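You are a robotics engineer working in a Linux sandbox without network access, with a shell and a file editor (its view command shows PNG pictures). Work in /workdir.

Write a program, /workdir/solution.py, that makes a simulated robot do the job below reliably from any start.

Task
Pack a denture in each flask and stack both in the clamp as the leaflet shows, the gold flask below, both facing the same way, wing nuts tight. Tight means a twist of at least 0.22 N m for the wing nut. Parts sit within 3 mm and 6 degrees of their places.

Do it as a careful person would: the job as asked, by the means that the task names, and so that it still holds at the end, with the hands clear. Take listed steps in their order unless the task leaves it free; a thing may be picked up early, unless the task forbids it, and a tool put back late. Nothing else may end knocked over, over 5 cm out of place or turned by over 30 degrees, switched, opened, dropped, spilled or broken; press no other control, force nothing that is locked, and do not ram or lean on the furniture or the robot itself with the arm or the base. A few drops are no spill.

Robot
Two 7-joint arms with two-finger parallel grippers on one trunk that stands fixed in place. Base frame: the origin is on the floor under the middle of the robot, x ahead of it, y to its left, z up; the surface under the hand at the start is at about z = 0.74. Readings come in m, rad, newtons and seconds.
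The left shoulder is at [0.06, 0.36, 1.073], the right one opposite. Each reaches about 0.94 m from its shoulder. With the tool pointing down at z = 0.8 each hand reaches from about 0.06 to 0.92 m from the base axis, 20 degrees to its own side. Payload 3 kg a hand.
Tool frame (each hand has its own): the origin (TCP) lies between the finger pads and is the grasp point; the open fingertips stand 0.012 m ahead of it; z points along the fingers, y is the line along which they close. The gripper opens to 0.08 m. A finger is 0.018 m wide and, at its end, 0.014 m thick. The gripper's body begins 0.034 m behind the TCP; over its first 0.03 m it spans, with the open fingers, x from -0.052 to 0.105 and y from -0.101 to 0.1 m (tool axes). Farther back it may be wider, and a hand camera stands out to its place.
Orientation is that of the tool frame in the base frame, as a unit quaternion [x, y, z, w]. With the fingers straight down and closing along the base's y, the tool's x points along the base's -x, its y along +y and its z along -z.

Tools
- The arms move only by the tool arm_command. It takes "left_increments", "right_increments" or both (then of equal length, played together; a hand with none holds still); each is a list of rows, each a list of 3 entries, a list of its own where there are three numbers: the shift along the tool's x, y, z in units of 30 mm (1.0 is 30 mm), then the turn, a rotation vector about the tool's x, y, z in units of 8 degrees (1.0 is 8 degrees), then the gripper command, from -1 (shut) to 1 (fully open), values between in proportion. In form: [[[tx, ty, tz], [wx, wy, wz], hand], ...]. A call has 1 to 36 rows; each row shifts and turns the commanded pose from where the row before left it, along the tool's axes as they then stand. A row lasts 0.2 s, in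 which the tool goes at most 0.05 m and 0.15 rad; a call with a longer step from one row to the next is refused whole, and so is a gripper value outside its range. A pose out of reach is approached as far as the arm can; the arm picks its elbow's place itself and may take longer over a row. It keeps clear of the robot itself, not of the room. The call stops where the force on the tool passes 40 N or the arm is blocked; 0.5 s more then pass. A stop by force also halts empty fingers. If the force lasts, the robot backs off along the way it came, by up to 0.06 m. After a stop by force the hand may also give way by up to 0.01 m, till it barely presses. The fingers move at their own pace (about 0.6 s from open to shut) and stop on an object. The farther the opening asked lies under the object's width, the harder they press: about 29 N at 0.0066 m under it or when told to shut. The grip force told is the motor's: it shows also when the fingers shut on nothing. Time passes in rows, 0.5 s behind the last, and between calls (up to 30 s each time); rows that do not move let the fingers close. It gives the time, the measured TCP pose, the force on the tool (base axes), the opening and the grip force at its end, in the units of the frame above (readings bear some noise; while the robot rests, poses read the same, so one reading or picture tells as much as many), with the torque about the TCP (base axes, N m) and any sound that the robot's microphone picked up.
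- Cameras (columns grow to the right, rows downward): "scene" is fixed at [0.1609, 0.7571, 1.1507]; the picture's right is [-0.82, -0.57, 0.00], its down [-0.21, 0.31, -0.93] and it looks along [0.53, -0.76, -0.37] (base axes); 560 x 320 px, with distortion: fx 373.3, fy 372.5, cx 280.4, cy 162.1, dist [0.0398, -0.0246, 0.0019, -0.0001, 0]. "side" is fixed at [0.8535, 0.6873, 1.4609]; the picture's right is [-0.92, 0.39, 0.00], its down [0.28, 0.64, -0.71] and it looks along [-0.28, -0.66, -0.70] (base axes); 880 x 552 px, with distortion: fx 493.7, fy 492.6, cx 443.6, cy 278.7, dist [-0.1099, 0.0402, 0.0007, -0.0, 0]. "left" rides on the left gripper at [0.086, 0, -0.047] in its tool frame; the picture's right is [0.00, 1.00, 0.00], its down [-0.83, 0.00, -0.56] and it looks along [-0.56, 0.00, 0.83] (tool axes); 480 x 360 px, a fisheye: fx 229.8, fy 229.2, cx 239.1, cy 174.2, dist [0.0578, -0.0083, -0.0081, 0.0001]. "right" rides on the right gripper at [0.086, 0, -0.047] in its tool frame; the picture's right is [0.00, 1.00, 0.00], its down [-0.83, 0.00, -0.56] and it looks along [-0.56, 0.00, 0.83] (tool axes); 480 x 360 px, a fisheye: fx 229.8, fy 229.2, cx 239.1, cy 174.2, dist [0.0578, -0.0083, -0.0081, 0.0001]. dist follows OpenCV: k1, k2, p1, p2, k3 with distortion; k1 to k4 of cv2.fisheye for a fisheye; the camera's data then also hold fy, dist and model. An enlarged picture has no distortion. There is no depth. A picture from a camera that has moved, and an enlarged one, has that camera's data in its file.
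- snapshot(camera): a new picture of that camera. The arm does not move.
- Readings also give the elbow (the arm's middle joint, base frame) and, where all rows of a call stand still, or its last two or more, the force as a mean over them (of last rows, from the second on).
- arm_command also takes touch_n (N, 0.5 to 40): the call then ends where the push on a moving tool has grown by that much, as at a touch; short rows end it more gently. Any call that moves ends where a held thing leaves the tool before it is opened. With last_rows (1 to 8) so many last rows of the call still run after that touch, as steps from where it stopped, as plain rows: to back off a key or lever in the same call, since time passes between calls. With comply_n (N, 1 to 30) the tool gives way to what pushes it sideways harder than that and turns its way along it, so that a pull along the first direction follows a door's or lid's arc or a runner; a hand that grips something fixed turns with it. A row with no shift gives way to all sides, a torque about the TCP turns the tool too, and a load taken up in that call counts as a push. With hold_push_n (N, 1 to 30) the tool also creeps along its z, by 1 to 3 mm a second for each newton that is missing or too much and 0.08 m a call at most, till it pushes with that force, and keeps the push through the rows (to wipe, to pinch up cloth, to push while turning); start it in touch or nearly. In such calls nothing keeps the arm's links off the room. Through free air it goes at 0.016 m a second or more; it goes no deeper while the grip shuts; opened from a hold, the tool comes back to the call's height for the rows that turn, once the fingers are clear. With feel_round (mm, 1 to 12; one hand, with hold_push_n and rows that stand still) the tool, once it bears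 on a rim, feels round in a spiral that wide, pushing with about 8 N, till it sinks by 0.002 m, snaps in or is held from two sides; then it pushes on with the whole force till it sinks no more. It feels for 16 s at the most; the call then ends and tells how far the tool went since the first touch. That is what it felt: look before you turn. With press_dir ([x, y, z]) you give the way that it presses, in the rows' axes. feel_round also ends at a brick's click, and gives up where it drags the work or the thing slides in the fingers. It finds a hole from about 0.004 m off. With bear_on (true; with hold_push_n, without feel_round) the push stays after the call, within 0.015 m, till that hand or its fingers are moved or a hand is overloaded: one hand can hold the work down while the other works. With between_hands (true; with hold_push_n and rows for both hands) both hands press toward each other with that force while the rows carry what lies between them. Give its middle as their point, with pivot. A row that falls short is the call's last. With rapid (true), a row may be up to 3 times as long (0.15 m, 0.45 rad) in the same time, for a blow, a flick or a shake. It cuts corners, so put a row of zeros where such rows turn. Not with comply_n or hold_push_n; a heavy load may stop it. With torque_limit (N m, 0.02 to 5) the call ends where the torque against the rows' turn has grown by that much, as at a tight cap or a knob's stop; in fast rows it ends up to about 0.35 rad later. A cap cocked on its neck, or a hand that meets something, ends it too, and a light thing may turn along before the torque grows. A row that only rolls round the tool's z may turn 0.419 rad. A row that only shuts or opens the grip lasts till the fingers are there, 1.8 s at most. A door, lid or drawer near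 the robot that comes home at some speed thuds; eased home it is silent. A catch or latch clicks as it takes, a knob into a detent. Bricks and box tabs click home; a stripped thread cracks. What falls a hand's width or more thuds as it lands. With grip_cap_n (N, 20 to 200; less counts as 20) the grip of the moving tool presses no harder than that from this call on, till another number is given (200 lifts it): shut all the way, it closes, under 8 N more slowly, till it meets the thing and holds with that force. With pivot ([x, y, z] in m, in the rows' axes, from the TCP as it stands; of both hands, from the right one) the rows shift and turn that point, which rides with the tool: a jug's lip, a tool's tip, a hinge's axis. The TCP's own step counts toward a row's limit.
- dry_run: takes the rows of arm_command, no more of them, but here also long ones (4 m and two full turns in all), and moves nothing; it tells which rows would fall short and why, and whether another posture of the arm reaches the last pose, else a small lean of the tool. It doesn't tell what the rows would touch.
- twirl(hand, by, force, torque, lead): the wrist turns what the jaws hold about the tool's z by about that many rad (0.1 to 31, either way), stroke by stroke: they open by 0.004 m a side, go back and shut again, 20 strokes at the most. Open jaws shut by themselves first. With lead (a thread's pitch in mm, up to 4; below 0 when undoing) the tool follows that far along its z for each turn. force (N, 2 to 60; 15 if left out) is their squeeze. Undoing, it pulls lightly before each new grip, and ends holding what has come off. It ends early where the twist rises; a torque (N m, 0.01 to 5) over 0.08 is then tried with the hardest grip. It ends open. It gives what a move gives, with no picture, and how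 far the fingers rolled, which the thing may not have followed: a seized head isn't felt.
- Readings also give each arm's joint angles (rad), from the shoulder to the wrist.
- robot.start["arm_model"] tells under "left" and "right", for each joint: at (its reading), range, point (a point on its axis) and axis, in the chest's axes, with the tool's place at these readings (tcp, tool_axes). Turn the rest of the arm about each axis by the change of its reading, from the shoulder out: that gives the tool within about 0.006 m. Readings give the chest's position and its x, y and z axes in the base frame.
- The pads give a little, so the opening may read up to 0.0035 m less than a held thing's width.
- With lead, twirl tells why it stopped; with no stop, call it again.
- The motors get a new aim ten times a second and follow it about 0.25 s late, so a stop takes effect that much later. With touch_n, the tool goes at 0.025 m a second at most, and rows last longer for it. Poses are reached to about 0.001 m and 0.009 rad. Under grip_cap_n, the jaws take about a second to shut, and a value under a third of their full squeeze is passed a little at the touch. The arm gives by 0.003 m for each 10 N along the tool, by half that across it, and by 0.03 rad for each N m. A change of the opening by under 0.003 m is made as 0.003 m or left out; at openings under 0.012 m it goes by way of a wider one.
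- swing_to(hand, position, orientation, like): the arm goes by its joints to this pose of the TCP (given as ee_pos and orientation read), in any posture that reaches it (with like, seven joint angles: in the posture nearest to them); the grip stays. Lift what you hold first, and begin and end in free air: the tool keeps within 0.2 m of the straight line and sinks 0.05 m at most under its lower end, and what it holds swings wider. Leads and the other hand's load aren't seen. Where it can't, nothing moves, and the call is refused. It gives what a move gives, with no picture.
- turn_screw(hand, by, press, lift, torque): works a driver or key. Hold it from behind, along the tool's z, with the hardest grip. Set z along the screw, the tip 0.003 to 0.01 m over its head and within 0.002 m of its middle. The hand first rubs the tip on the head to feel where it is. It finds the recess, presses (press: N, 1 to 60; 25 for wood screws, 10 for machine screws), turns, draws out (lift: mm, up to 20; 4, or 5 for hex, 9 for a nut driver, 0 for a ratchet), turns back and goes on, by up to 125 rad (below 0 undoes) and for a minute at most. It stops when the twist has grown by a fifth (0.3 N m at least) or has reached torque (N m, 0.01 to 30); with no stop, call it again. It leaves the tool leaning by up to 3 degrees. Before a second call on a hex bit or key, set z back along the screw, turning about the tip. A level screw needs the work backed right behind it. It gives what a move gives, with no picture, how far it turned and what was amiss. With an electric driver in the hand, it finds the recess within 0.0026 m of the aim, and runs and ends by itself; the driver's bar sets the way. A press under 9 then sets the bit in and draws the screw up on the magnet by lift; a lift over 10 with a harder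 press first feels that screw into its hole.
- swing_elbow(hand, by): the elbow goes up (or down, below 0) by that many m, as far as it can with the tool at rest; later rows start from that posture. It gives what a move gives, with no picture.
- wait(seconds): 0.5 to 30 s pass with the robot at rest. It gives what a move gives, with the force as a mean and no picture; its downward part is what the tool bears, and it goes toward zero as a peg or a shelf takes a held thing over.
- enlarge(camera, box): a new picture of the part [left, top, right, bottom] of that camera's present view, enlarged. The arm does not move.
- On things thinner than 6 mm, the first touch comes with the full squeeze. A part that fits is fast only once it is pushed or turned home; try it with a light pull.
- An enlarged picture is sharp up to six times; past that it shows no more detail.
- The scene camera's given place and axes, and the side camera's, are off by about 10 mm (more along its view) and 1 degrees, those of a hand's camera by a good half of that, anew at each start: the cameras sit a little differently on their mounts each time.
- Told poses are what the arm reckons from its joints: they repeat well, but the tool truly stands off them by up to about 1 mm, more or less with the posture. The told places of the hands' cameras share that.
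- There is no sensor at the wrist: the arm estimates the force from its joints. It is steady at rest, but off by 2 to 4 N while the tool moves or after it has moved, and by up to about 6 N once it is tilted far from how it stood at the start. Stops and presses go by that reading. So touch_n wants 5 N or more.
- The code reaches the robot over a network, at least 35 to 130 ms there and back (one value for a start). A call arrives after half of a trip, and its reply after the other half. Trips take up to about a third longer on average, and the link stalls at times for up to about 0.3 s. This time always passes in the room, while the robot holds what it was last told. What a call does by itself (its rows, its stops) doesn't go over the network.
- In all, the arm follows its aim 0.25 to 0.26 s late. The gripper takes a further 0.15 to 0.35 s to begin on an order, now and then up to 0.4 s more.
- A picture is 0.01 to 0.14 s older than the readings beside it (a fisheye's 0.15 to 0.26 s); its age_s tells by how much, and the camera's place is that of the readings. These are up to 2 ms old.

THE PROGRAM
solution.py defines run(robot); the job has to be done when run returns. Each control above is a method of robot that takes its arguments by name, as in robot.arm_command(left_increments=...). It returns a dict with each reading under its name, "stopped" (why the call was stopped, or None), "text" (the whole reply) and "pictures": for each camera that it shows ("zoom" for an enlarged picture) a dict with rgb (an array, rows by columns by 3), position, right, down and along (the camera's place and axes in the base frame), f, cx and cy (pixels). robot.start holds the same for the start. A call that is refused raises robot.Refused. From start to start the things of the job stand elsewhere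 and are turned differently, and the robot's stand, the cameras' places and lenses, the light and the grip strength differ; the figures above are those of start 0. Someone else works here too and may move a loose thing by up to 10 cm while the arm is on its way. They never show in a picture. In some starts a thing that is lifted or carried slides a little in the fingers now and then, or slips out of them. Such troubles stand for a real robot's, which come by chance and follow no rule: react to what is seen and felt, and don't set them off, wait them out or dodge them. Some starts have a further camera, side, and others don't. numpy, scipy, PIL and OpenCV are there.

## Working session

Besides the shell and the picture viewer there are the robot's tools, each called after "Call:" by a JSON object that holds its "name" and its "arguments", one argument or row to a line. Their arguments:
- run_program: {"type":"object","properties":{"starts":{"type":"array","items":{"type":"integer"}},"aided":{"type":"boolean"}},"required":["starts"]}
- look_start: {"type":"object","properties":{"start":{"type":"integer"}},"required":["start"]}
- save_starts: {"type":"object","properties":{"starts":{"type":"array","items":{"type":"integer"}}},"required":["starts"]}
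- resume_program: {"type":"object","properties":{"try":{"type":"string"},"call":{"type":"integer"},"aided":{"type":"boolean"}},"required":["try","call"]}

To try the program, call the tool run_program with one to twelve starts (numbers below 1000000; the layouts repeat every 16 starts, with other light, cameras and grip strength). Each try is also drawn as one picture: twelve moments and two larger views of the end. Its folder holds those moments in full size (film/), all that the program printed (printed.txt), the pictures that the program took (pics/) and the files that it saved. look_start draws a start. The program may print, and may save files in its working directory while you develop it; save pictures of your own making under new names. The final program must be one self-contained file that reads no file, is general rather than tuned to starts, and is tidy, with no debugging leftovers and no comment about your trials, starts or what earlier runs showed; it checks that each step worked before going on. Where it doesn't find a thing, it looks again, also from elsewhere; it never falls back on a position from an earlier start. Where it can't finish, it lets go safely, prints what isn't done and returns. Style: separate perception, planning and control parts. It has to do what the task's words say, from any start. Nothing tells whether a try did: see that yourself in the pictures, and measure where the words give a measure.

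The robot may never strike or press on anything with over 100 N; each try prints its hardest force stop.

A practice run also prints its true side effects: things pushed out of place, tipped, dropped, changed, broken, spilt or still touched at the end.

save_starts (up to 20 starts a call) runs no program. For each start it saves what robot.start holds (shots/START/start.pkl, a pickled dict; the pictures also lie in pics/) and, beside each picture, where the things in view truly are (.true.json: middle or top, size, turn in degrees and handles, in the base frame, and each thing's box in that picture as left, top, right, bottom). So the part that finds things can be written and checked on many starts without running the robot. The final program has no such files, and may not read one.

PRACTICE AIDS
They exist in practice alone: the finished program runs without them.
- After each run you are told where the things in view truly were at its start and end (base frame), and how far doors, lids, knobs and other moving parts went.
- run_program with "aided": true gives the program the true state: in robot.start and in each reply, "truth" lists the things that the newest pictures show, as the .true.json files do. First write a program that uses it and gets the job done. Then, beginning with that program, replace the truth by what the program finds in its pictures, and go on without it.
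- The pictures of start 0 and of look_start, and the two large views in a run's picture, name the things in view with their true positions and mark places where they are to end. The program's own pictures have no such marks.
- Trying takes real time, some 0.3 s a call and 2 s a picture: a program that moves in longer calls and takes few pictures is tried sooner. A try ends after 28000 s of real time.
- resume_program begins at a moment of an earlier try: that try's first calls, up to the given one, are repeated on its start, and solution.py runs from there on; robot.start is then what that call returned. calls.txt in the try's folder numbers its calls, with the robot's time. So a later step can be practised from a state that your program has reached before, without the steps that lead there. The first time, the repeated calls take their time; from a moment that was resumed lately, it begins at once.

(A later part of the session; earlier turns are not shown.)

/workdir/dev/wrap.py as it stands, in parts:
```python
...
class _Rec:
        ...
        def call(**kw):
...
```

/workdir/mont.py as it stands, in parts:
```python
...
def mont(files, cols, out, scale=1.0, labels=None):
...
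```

View /workdir/runs/045_start140/film.png

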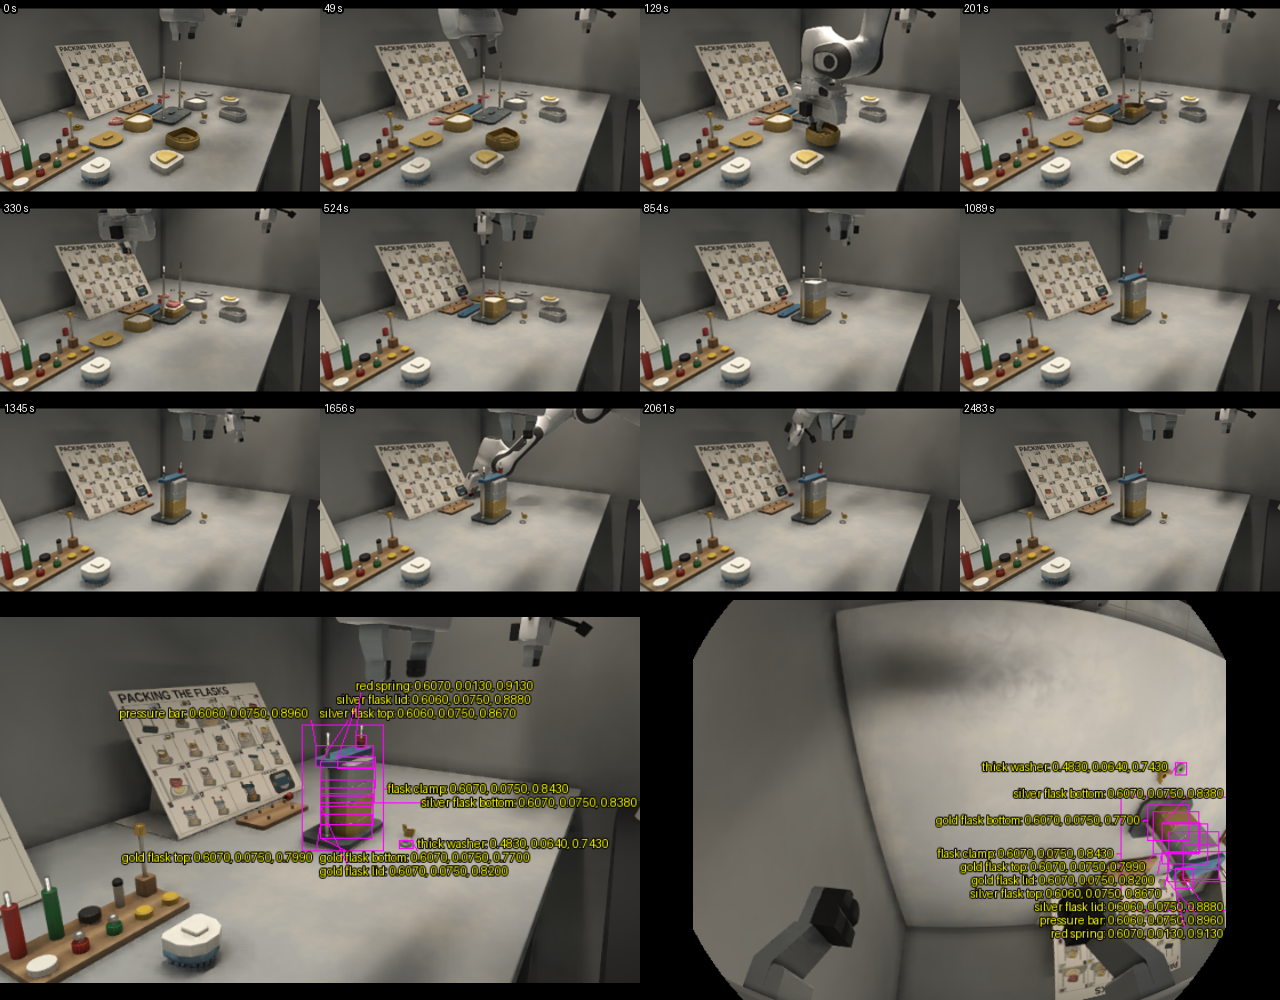

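```bash
cd /workdir; cat mont.py; awk '$2>1060 && $2<1200' runs/045_start140/calls.txt | awk '{printf "%s:%s:%s ", $1,$2,substr($4,1,3)}'; ls runs/045_start140/pics | head -5; cat rp.py; cat dev/wrap.py
```

```text
import sys, cv2, numpy as np
def mont(files, cols, out, scale=1.0, labels=None):
    ims=[cv2.imread(f) if isinstance(f,str) else f for f in files]
    h=max(i.shape[0] for i in ims); w=max(i.shape[1] for i in ims)
    rows=(len(ims)+cols-1)//cols
    M=np.zeros((rows*h,cols*w,3),np.uint8)
    for k,i in enumerate(ims):
        M[k//cols*h:k//cols*h+i.shape[0], k%cols*w:k%cols*w+i.shape[1]]=i
        if labels: cv2.putText(M,str(labels[k]),(k%cols*w+3,k//cols*h+16),0,0.55,(0,255,255),1)
    if scale!=1: M=cv2.resize(M,None,fx=scale,fy=scale,interpolation=cv2.INTER_AREA if scale<1 else cv2.INTER_CUBIC)
    cv2.imwrite(out,M)
if __name__=='__main__':
    import os
    mont(sys.argv[4:],int(sys.argv[2]),sys.argv[1],float(sys.argv[3]),[os.path.basename(f)[:-4] for f in sys.argv[4:]])
732:1061.6:arm 733:1061.7:enl 734:1062.6:arm 735:1064.6:arm 736:1065.8:arm 737:1067.3:arm 738:1068.5:arm 739:1068.6:enl 740:1070.3:arm 741:1072.5:swi 742:1073.3:arm 743:1073.4:enl 744:1074.5:arm 745:1074.6:enl 746:1076.2:arm 747:1076.2:enl 748:1077.1:arm 749:1081.7:arm 750:1083.2:arm 751:1084.5:arm 752:1084.6:enl 753:1085.6:arm 754:1085.6:enl 755:1088.7:swi 756:1092.0:swi 757:1092.1:enl 758:1093.9:arm 759:1094.0:enl 760:1101.5:swi 761:1103.5:arm 762:1106.6:arm 763:1106.7:enl 764:1108.9:arm 765:1112.2:arm 766:1114.0:arm 767:1115.8:swi 768:1115.9:enl 769:1117.7:arm 770:1117.8:enl 771:1129.3:arm 772:1132.5:arm 773:1132.5:enl 774:1134.7:arm 775:1138.1:arm 776:1139.9:arm 777:1141.2:swi 778:1141.3:enl 779:1143.1:arm 780:1143.1:enl 781:1151.4:arm 782:1151.4:enl 783:1153.2:arm 784:1153.3:enl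 785:1156.7:arm 786:1156.8:enl 787:1158.5:arm 788:1158.6:enl 789:1166.6:swi 790:1168.5:arm 791:1171.8:arm 792:1171.8:enl 793:1173.5:arm 794:1174.7:arm 795:1176.2:arm 796:1177.8:arm 797:1177.9:enl 798:1179.5:arm 799:1179.5:enl 800:1184.4:swi 801:1186.5:swi 802:1187.8:arm 803:1187.9:enl 804:1189.1:arm 805:1189.1:enl 806:1190.5:arm 807:1190.6:enl 808:1192.5:swi 809:1192.5:enl 810:1193.8:arm 811:1193.8:enl 812:1195.2:arm 813:1195.3:enl 814:1197.1:swi 815:1197.2:enl 816:1198.4:arm 817:1198.4:enl 818:1199.8:arm 819:1199.9:enl 000_left.json
000_left.png
000_right.json
000_right.png
000_scene.json
"""replay(run dir, state glob or None, upto call): re-runs a try offline; returns (module, list of locate calls)"""
import sys,glob,pickle,types,cv2,numpy as np,io,contextlib
from mont import mont
def replies(d):
    f=open(d+'/replies.pkl','rb'); out=[]
    while True:
        try: out.append(pickle.load(f))
        except Exception: return out
def dec(r): return dict(r,pictures={c:dict(p,rgb=cv2.imdecode(p['rgb'],1)) for c,p in r['pictures'].items()})
def replay(d,first=0,last=1e9,new=False,quiet=True):
    d=glob.glob('/workdir/runs/'+d)[0]; m=types.ModuleType('sol'); sys.modules['sol']=m; src=open(d+'/solution.py').read()
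    if new: src=open('/workdir/lib.py').read()+src[src.index('\n# ---------------- dev wrapper'):]
    exec(compile(src,'sol','exec'),m.__dict__); R={n:(name,r) for n,name,kw,r in replies(d)}
    class Fake(m._Rec):
        def __init__(s,n): s.n=n; s.f=None; s.t=0; s.Refused=KeyboardInterrupt; s.start=dec(R[min(R)][1])
        def __getattr__(s,name):
            def call(**kw):
                s.n+=1
                if s.n not in R or s.n>last or R[s.n][0]!=name: raise m._Stop
                return dec(R[s.n][1])
            return call
    states=[(int(f[:-4].split('_')[-1]),f) for f in glob.glob(d+'/state_*.pkl')]; n,f=max([s for s in states if s[0]<=first],default=(0,None))
    L=[]; m._HOOK[0]=lambda *a:L.append(a) if a[0]>=first else None; m._trace(); rec=m._R[0]=Fake(n)
    with contextlib.redirect_stdout(io.StringIO() if quiet else sys.stdout):
        try:
            m.job=m._loads(open(f,'rb').read(),rec) if f else m.Job(rec)
            m._resume(m.job)
        except (m._Stop,m.Mishap): pass
    return m,L
def show(L,cols=4,scale=0.8,raw=False,every=False):
    from dv import draw
    ims=[];lab=[]
    for n,name,mesh,pics,g,a,k,fit in L:
        for p in (pics if every else pics[-1:]):
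            ims.append(draw(p,[] if raw else [(mesh,fit.pose)],k=1 if scale<=1 else 2)); lab.append('%d %s %.2f'%(n,name,fit.score))
    mont(ims,cols,'/workdir/tmp/m.png',scale if scale<=1 else scale/2,lab)
if __name__=='__main__':
    a=dict(x.split('=') for x in sys.argv[4:]); m,L=replay(sys.argv[1],int(sys.argv[2]),int(sys.argv[3]),'new' in a,'v' not in a)
    show(L,int(a.get('cols',4)),float(a.get('s',.75)),'raw' in a,'all' in a)


# ---------------- dev wrapper ----------------
import pickle, io, base64, zlib, time, traceback
_G = globals()
class _P(pickle.Pickler):
    def persistent_id(s, o):
        if isinstance(o, _Rec): return 'ROBOT'
        if isinstance(o, Kind) or (isinstance(o, type) and o.__module__ == Kind.__module__):
            return next(k for k, v in _G.items() if v is o)
def _dumps(o):
    b = io.BytesIO(); _P(b).dump(o); return b.getvalue()
def _loads(b, robot):
    u = pickle.Unpickler(io.BytesIO(b)); u.persistent_load = lambda k: robot if k == 'ROBOT' else _G[k]; return u.load()
def _v(T):
    return '[%.1f %.1f %.1f|%.1f %.1f %.1f]' % (*T[:3, 3] / MM, T[0, 2] / DEG, T[1, 2] / DEG, yaw_of(T if T[2, 2] > 0 else DOWN @ T) / DEG)
class _Rec:
    def __init__(s, robot, n=0):
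        s.r = robot; s.start = robot.start; s.Refused = robot.Refused; s.n = n; s.f = open('replies.pkl', 'wb'); s.t = 0
        s.keep('start', {}, robot.start)
    def keep(s, name, kw, r):
        r = dict(r)
        r['pictures'] = {c: dict(p, rgb=cv2.imencode('.png', p['rgb'])[1]) for c, p in (r.get('pictures') or {}).items()}
        pickle.dump((s.n, name, kw, r), s.f); s.f.flush()
    def __getattr__(s, name):
        def call(**kw):
            try: r = getattr(s.r, name)(**kw)
            except s.Refused as e:
                print('  REFUSED', name, e); raise
            s.n += 1; s.keep(name, kw, r); s.t = r.get('time', s.t)
            if r.get('stopped') and 'as much as was asked' not in r['stopped']: print('  #%d STOP %s' % (s.n, r['stopped'][:110]))
            if 'feel_round' in kw: print('  #%d FEEL' % s.n, [l for l in r['text'].split('\n') if not l.startswith(('left_', 'right_', 'chest', 'time'))])
            for word in ('sound', 'heard', 'reach', 'short', 'leant'):
                if word in r['text']: i = r['text'].index(word); print('  #%d TEXT %r' % (s.n, r['text'][max(i - 60, 0):i + 90])); break
            return r
        return call
_R = [None]; _HOOK = [None]
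def _trace():
    loc = locate
    def locate_(mesh, pictures, guesses, *a, **k):
        fit = loc(mesh, pictures, guesses, *a, **k); st = [f.name for f in traceback.extract_stack()]
        if 'read_survey' not in st:
            name = next((n for n, v in _G.items() if isinstance(v, Kind) and v.mesh is mesh), '?')
            print('  #%d %s/%s %s %.2f %s d%s' % (_R[0].n, st[-3][:8], st[-2][:8], name, fit.score, _v(fit.pose), np.round((fit.pose - guesses[len(guesses) // 2])[:3, 3] / MM, 1)))
            if _HOOK[0]: _HOOK[0](_R[0].n, name, mesh, pictures, guesses, a, k, fit)
        return fit
    _G['locate'] = locate_
    pl = plainest
    def plainest_(fits, *a):
        fit = pl(fits, *a); st = [f.name for f in traceback.extract_stack()]
        if 'read_survey' not in st: print('  #%d => %s %s %s' % (_R[0].n, st[-2][:8], ' '.join('%.2f%s' % (f.score, '*' * (f is fit)) for f in fits), _v(fit.pose)))
        return fit
    _G['plainest'] = plainest_
    def after(cls, name, text):
        f = getattr(cls, name, None)
        def g(s, *a, **k):
            r = f(s, *a, **k); _R[0].n > 30 and print('  #%d %s %s' % (_R[0].n, name, text(s, r, *a))); return r
        if f: setattr(cls, name, g)
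    after(Worker, 'lower', lambda s, r, arm, *a: '%.1f F%s' % (r / MM, np.round(arm.reading('force'), 1)))
    after(Arm, 'open_to', lambda s, r, o: '%.1f gap %.1f N %.0f F%s %s' % (o / MM, s.gap / MM, s.reading('grip_force'), np.round(s.reading('force')), _v(s.tool)))
    after(Scene, 'read_survey', lambda s, r, *a: ' '.join('%s(%.0f,%.0f)%.2f' % (t.kind.name.split()[-1], *t.middle[:2] / MM, t.score) for t in s.things + s.doubtful))
    after(Job, 'stroke', lambda s, r, arm, nut, pace, tq: '%s %.1f %s' % (r, pace / DEG, _v(nut.pose)))
    tg = Job.tighten
    def tighten_(s):
        print('STEP 19 tighten call %d t=%.0f' % (_R[0].n, _R[0].t))
        if _R[0].f: open('state_19_%d.pkl' % _R[0].n, 'wb').write(_dumps(s))
        if 19 >= _STOP: raise _Stop
        tg(s); print('DONE t=%.0f cpu=%.0f mishaps %d' % (_R[0].t, time.process_time(), open('log.txt').read().count('MISHAP')))
    Job.tighten = tighten_
    pick = Worker.pick
    def pick_(s, thing, t, *a, **k):
        print('  pick %s %s %s lean %.0f cost %.1f %s -> %s' % (thing.kind.name, _v(thing.pose), t.side, np.arccos(-t.tool[2, 2].clip(-1)) / DEG, t.cost, (t.grip.at, t.grip.direction), _v(t.held)))
        return pick(s, thing, t, *a, **k)
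    Worker.pick = pick_
    Mishap.__init__ = lambda s, *a: (print('  #%d MISHAP' % _R[0].n, *a), Exception.__init__(s, *a))[1]
    fp = Job.fit_part
    def fit_part_(s, step, *a):
        k = len(s.scene.stack); print('STEP %d %s call %d t=%.0f cpu=%.0f' % (k, step.kind.name, _R[0].n, _R[0].t, time.process_time()))
        if _R[0].f: open('state_%02d_%d.pkl' % (k, _R[0].n), 'wb').write(_dumps(s))
        if k >= _STOP: raise _Stop
        return fp(s, step, *a)
    Job.fit_part = fit_part_
class _Stop(BaseException): pass
_run = run
def _resume(job): job.work()
def run(robot):
    import sys; out = sys.stdout; sys.stdout = open('log.txt', 'w', buffering=1)
    _trace(); rec = _R[0] = _Rec(robot, _CALL)
    try:
        if _STATE:
            job = _loads(zlib.decompress(base64.b64decode(_STATE)), rec); job.steps = leaflet_steps(); job.setbacks = 0; vars(job.scene).setdefault('fixtures', job.scene.clutter); vars(job.scene).setdefault('tall', deque([job.scene.clutter[job.scene.clutter[:, 2] > .845]], 3))
            for a in job.arms.values(): a.linkage = Linkage(a.side, _MODEL)
            _resume(job)
        else: _run(rec)
    except _Stop: pass
    except Exception: print(traceback.format_exc()[-700:])
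    sys.stdout = out; print(open('log.txt').read().strip().split('\n')[-1][:200])
_MODEL = {'arm_model': {'left': {'at': [0.1213, 0.13893, 0.08831, 1.96367, -0.01396, 1.03934, 0.21468], 'range': [[-2.86234, 2.86234], [-1.72788, 1.72788], [-2.86234, 2.86234], [0.10472, 3.03687], [-2.86234, 2.86234], [-0.57596, 3.12414], [-3.64774, 2.07694]], 'point': [[0.06, 0.36, 0.0], [0.06, 0.36, 0.0], [0.1034, 0.3547, 0.313], [0.1834, 0.3376, 0.3016], [0.5478, 0.2588, 0.1782], [0.5478, 0.2588, 0.1782], [0.6338, 0.24, 0.0712]], 'axis': [[0.0, 0.0, -1.0], [0.1211, 0.9926, 0.0], [-0.1375, 0.0168, -0.9904], [0.2073, 0.9782, -0.0122], [-0.8421, 0.1848, 0.5066], [0.2142, 0.9768, -0.0002], [-0.0001, 0.0002, 1.0]], 'slides': [False, False, False, False, False, False, False], 'tcp': [0.6338, 0.24, -0.0288], 'tool_axes': [[-1.0, 0.0013, -0.0001], [0.0013, 1.0, -0.0002], [0.0001, -0.0002, -1.0]]}, 'right': {'at': [0.19949, -0.1878, 0.09093, 2.33054, 0.02042, 0.99711, 0.27768], 'range': [[-2.86234, 2.86234], [-1.72788, 1.72788], [-2.86234, 2.86234], [0.10472, 3.03687], [-2.86234, 2.86234], [-0.57596, 3.12414], [-3.64774, 2.07694]], 'point': [[0.06, -0.36, 0.0], [0.06, -0.36, 0.0], [0.0022, -0.3717, 0.3104], [0.0798, -0.3484, 0.3258], [0.4327, -0.246, 0.187], [0.4327, -0.246, 0.187], [0.5174, -0.2218, 0.0801]], 'axis': [[0.0, 0.0, 1.0], [-0.1982, 0.9802, 0.0], [-0.183, -0.037, 0.9824], [-0.2848, 0.9585, -0.0169], [0.8082, 0.2305, -0.5419], [-0.2742, 0.9617, 0.0002], [0.0008, 0.0004, -1.0]], 'slides': [False, False, False, False, False, False, False], 'tcp': [0.5175, -0.2218, -0.0199], 'tool_axes': [[-1.0, -0.0001, -0.0008], [-0.0001, 1.0, 0.0004], [0.0008, 0.0004, -1.0]]}}, 'chest position': [0.0, 0.0, 1.0731]}
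```

```bash
cd /workdir && ls runs/045_start140/pics | grep -c png; ls runs/045_start140/pics | grep png | sed -n '280,330p' | tr '\n' ' '; python - <<'E'
import glob
calls=[l.split() for l in open('/workdir/runs/045_start140/calls.txt')]
print(calls[:4])
en=[c for c in calls if c[-1] in('enlarge','snapshot')]
print(len(en), [(i+1,c[0]) for i,c in enumerate(en) if 750<int(c[0])<802])
E
```

```text
705
1487_zoom.png 1492_zoom.png 1497_zoom.png 1499_zoom.png 1502_zoom.png 1504_zoom.png 1506_zoom.png 1508_zoom.png 150_zoom.png 1510_zoom.png 1512_zoom.png 1514_zoom.png 1516_zoom.png 1518_zoom.png 1520_zoom.png 1522_zoom.png 1524_zoom.png 1526_zoom.png 1528_zoom.png 152_zoom.png 1530_zoom.png 1532_zoom.png 1534_zoom.png 1536_zoom.png 1539_zoom.png 1541_zoom.png 1543_zoom.png 1545_zoom.png 1547_zoom.png 1549_zoom.png 1551_zoom.png 1553_zoom.png 1555_zoom.png 1557_zoom.png 1559_zoom.png 1561_zoom.png 1563_zoom.png 1565_zoom.png 1567_zoom.png 1569_zoom.png 1571_zoom.png 1573_zoom.png 1576_zoom.png 1578_zoom.png 1581_zoom.png 1586_zoom.png 1588_zoom.png 1592_zoom.png 1597_zoom.png 1599_zoom.png 159_zoom.png [['1', '0.1', 's', 'snapshot'], ['2', '0.1', 's', 'snapshot'], ['3', '1.7', 's', 'swing_to'], ['4', '3.9', 's', 'arm_command']]
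701 [(265, '752'), (266, '754'), (267, '757'), (268, '759'), (269, '763'), (270, '768'), (271, '770'), (272, '773'), (273, '778'), (274, '780'), (275, '782'), (276, '784'), (277, '786'), (278, '788'), (279, '792'), (280, '797'), (281, '799')]
```

```bash
cd /workdir && cat > pz.py <<'E'
"""pz.py RUN start call..: zoom pictures of a clean run"""
import sys,os,cv2,numpy as np
from mont import mont
a=dict(x.split('=') for x in sys.argv[3:] if '=' in x); ims=[];lab=[]
for x in sys.argv[3:]:
    if '=' in x: continue
    st,n=x.split(':') if ':' in x else (sys.argv[2],x); n=int(n); f=lambda n:f'/workdir/runs/{sys.argv[1]}_start{st}/pics/{n:03d}_zoom.png'
    while not os.path.exists(f(n)): n-=1
    ims.append((255*(cv2.imread(f(n))/255.)**.75).astype(np.uint8)); lab.append(f'{st}:{n}')
mont(ims,int(a.get('cols',4)),'/workdir/tmp/m.png',float(a.get('s',.62)),lab)
E
python pz.py 045 140 757 759 763 768 770 773 778 780 782 784 786 788 792 797 799 1714 s=.66
```

```text
(no output)
```

View /workdir/tmp/m.png

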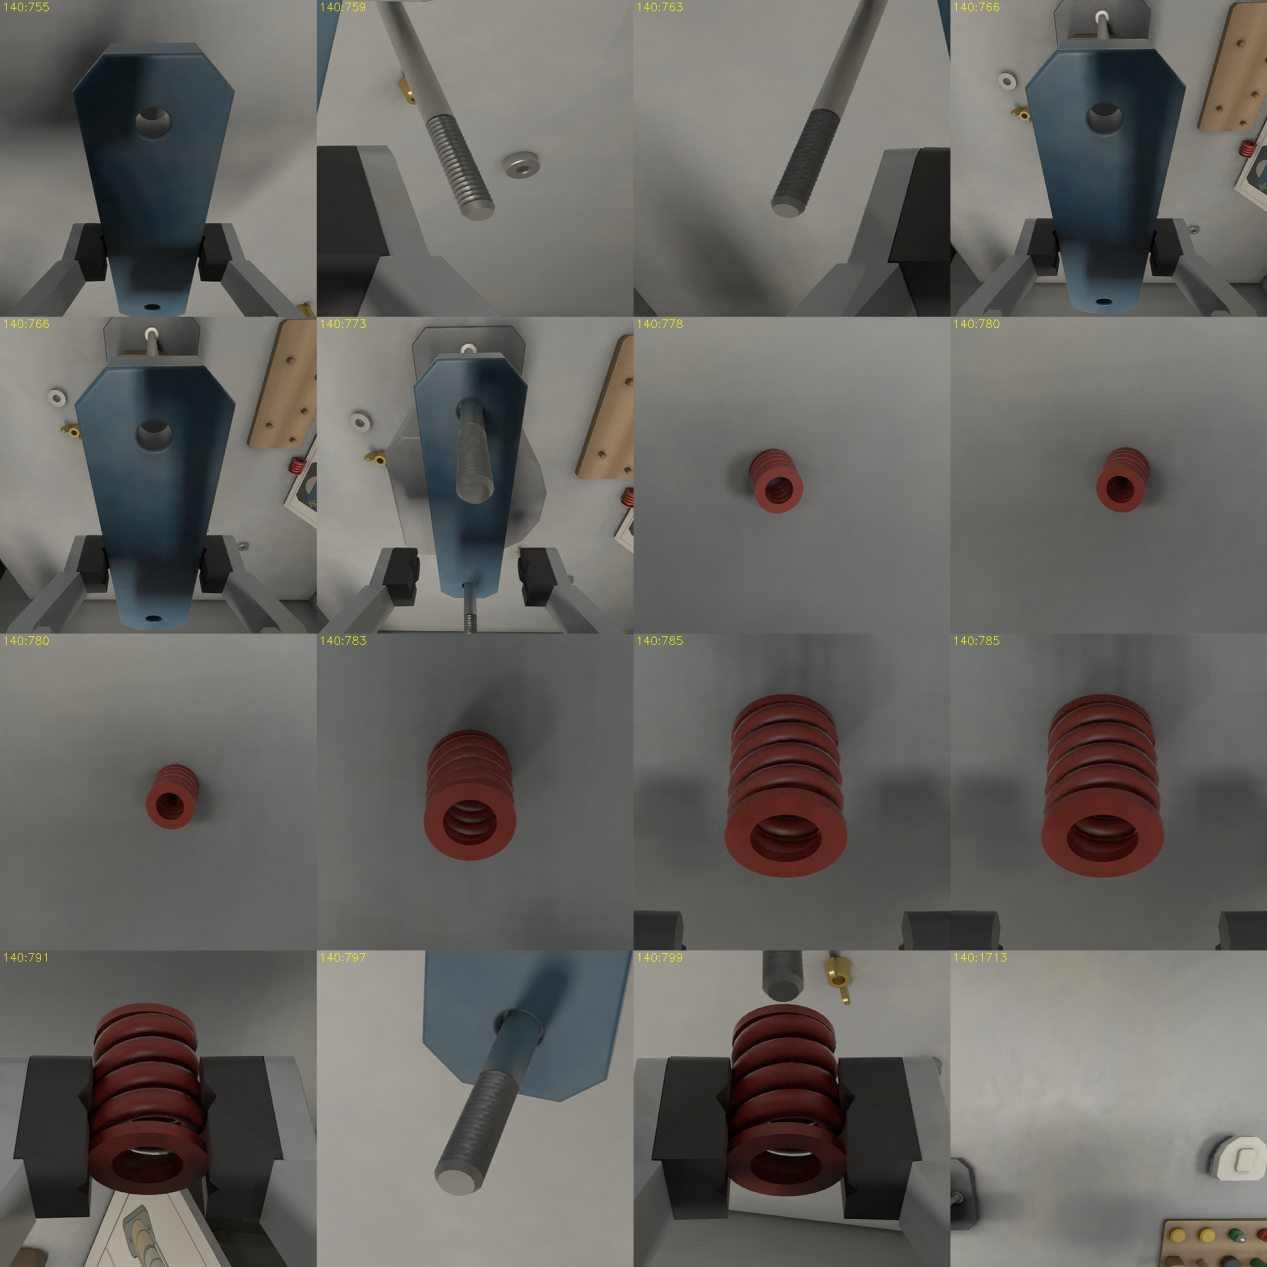

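```bash
cd /workdir && ls runs/045_start140/pics | grep zoom.png | sed 's/_zoom.png//' | sort -n | awk '$1>800 && $1<1130' | tr '\n' ' '; python pz.py 045 140 $(ls runs/045_start140/pics | grep zoom.png | sed 's/_zoom.png//' | sort -n | awk '$1>803' | head -16) s=.66
```

```text
804 806 810 812 816 821 823 826 831 833 836 838 840 842 846 851 853 857 859 861 863 865 867 869 871 873 875 877 879 881 883 885 887 889 892 895 897 899 901 903 905 907 909 911 913 915 917 919 921 923 925 927 929 931 934 937 939 941 943 945 947 949 951 953 955 957 959 961 963 965 967 969 971 974 976 978 980 982 984 986 988 990 992 994 996 998 1000 1002 1005 1007 1009 1011 1013 1016 1018 1020 1022 1024 1026 1028 1030 1032 1034 1036 1038 1040 1042 1045 1047 1049 1051 1054 1056 1058 1060 1062 1064 1066 1068 1070 1072 1074 1076 1078 1080 1082 1084 1086 1088 1090 1092 1097 1102 1104 1108 1110 1117 1119 1122 1124 1126 1128 
```

View /workdir/tmp/m.png

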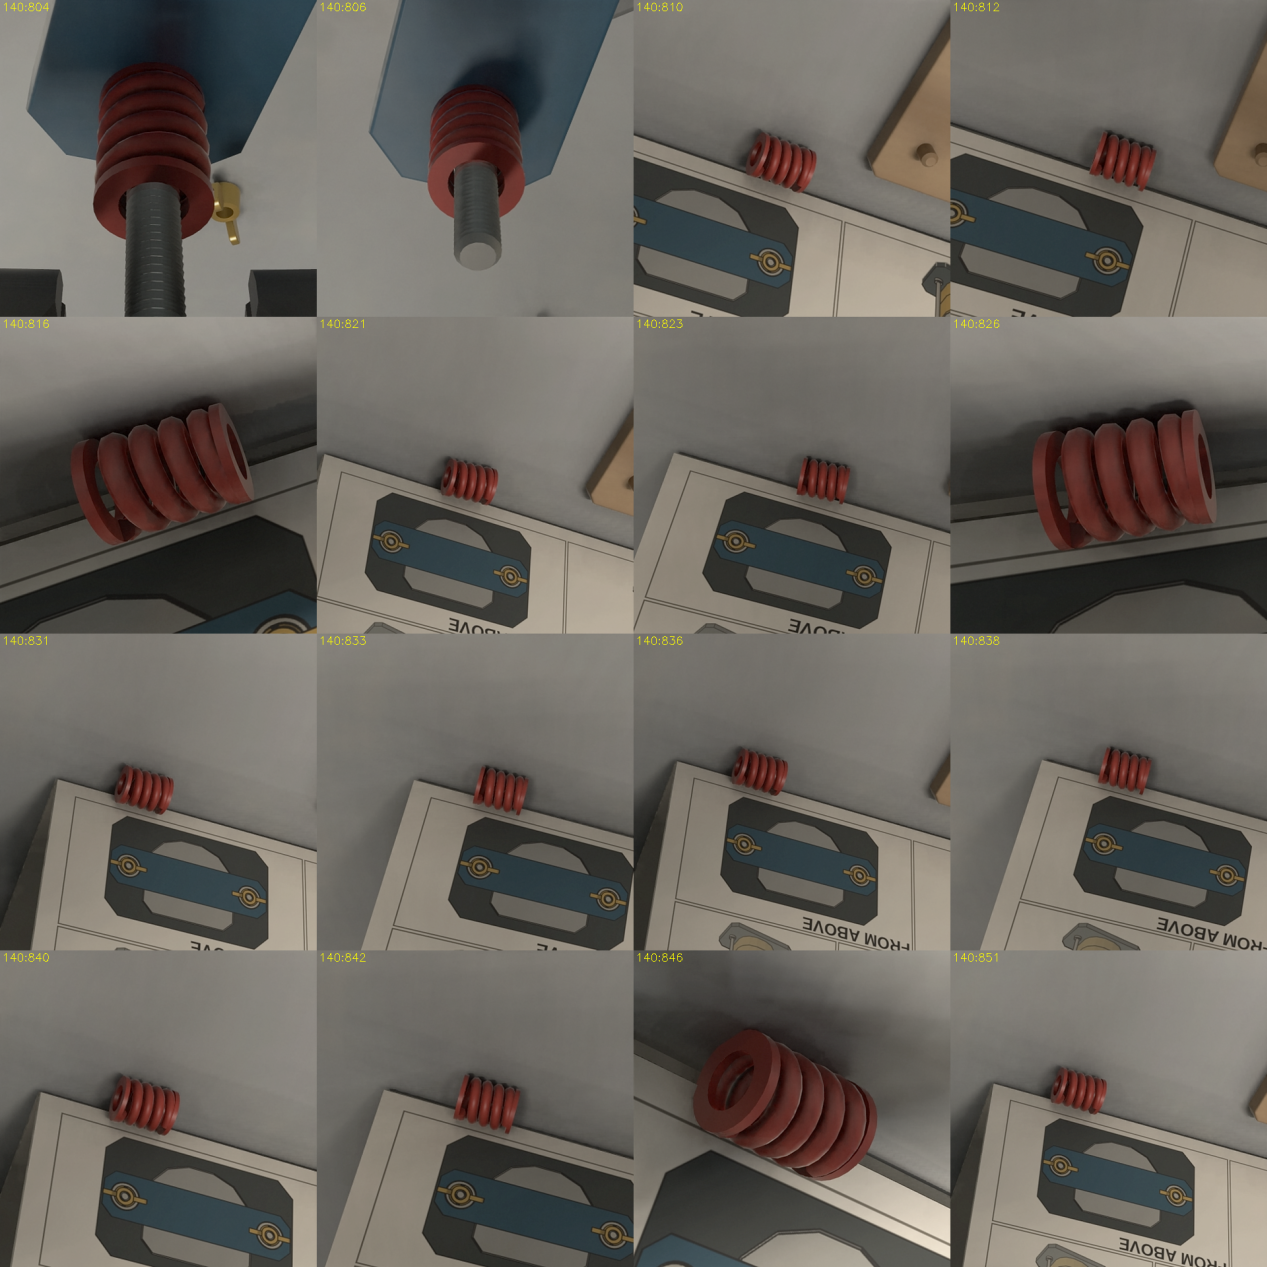

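```bash
cd /workdir && python pz.py 045 140 853 857 1005 1092 1097 1102 1104 1108 1110 1117 1119 1200 1300 1487 1492 1497 1586 1592 1597 1599 s=.52 cols=5 && cp tmp/m.png tmp/m1.png && python - <<'E'
import cv2,glob
from mont import mont
ims=[];lab=[]
for st in (128,129,131,132,133,135,137,138,139,142,143):
    import os
    fs=sorted(glob.glob(f'/workdir/runs/045_start{st}/pics/*_zoom.png'),key=lambda f:int(os.path.basename(f).split('_')[0]))
    for f in fs[-2:]:
        ims.append(cv2.imread(f)); lab.append(f'{st}:{os.path.basename(f)[:-9]}')
mont(ims,6,'/workdir/tmp/m2.png',.45,lab)
E
```

```text
(no output)
```

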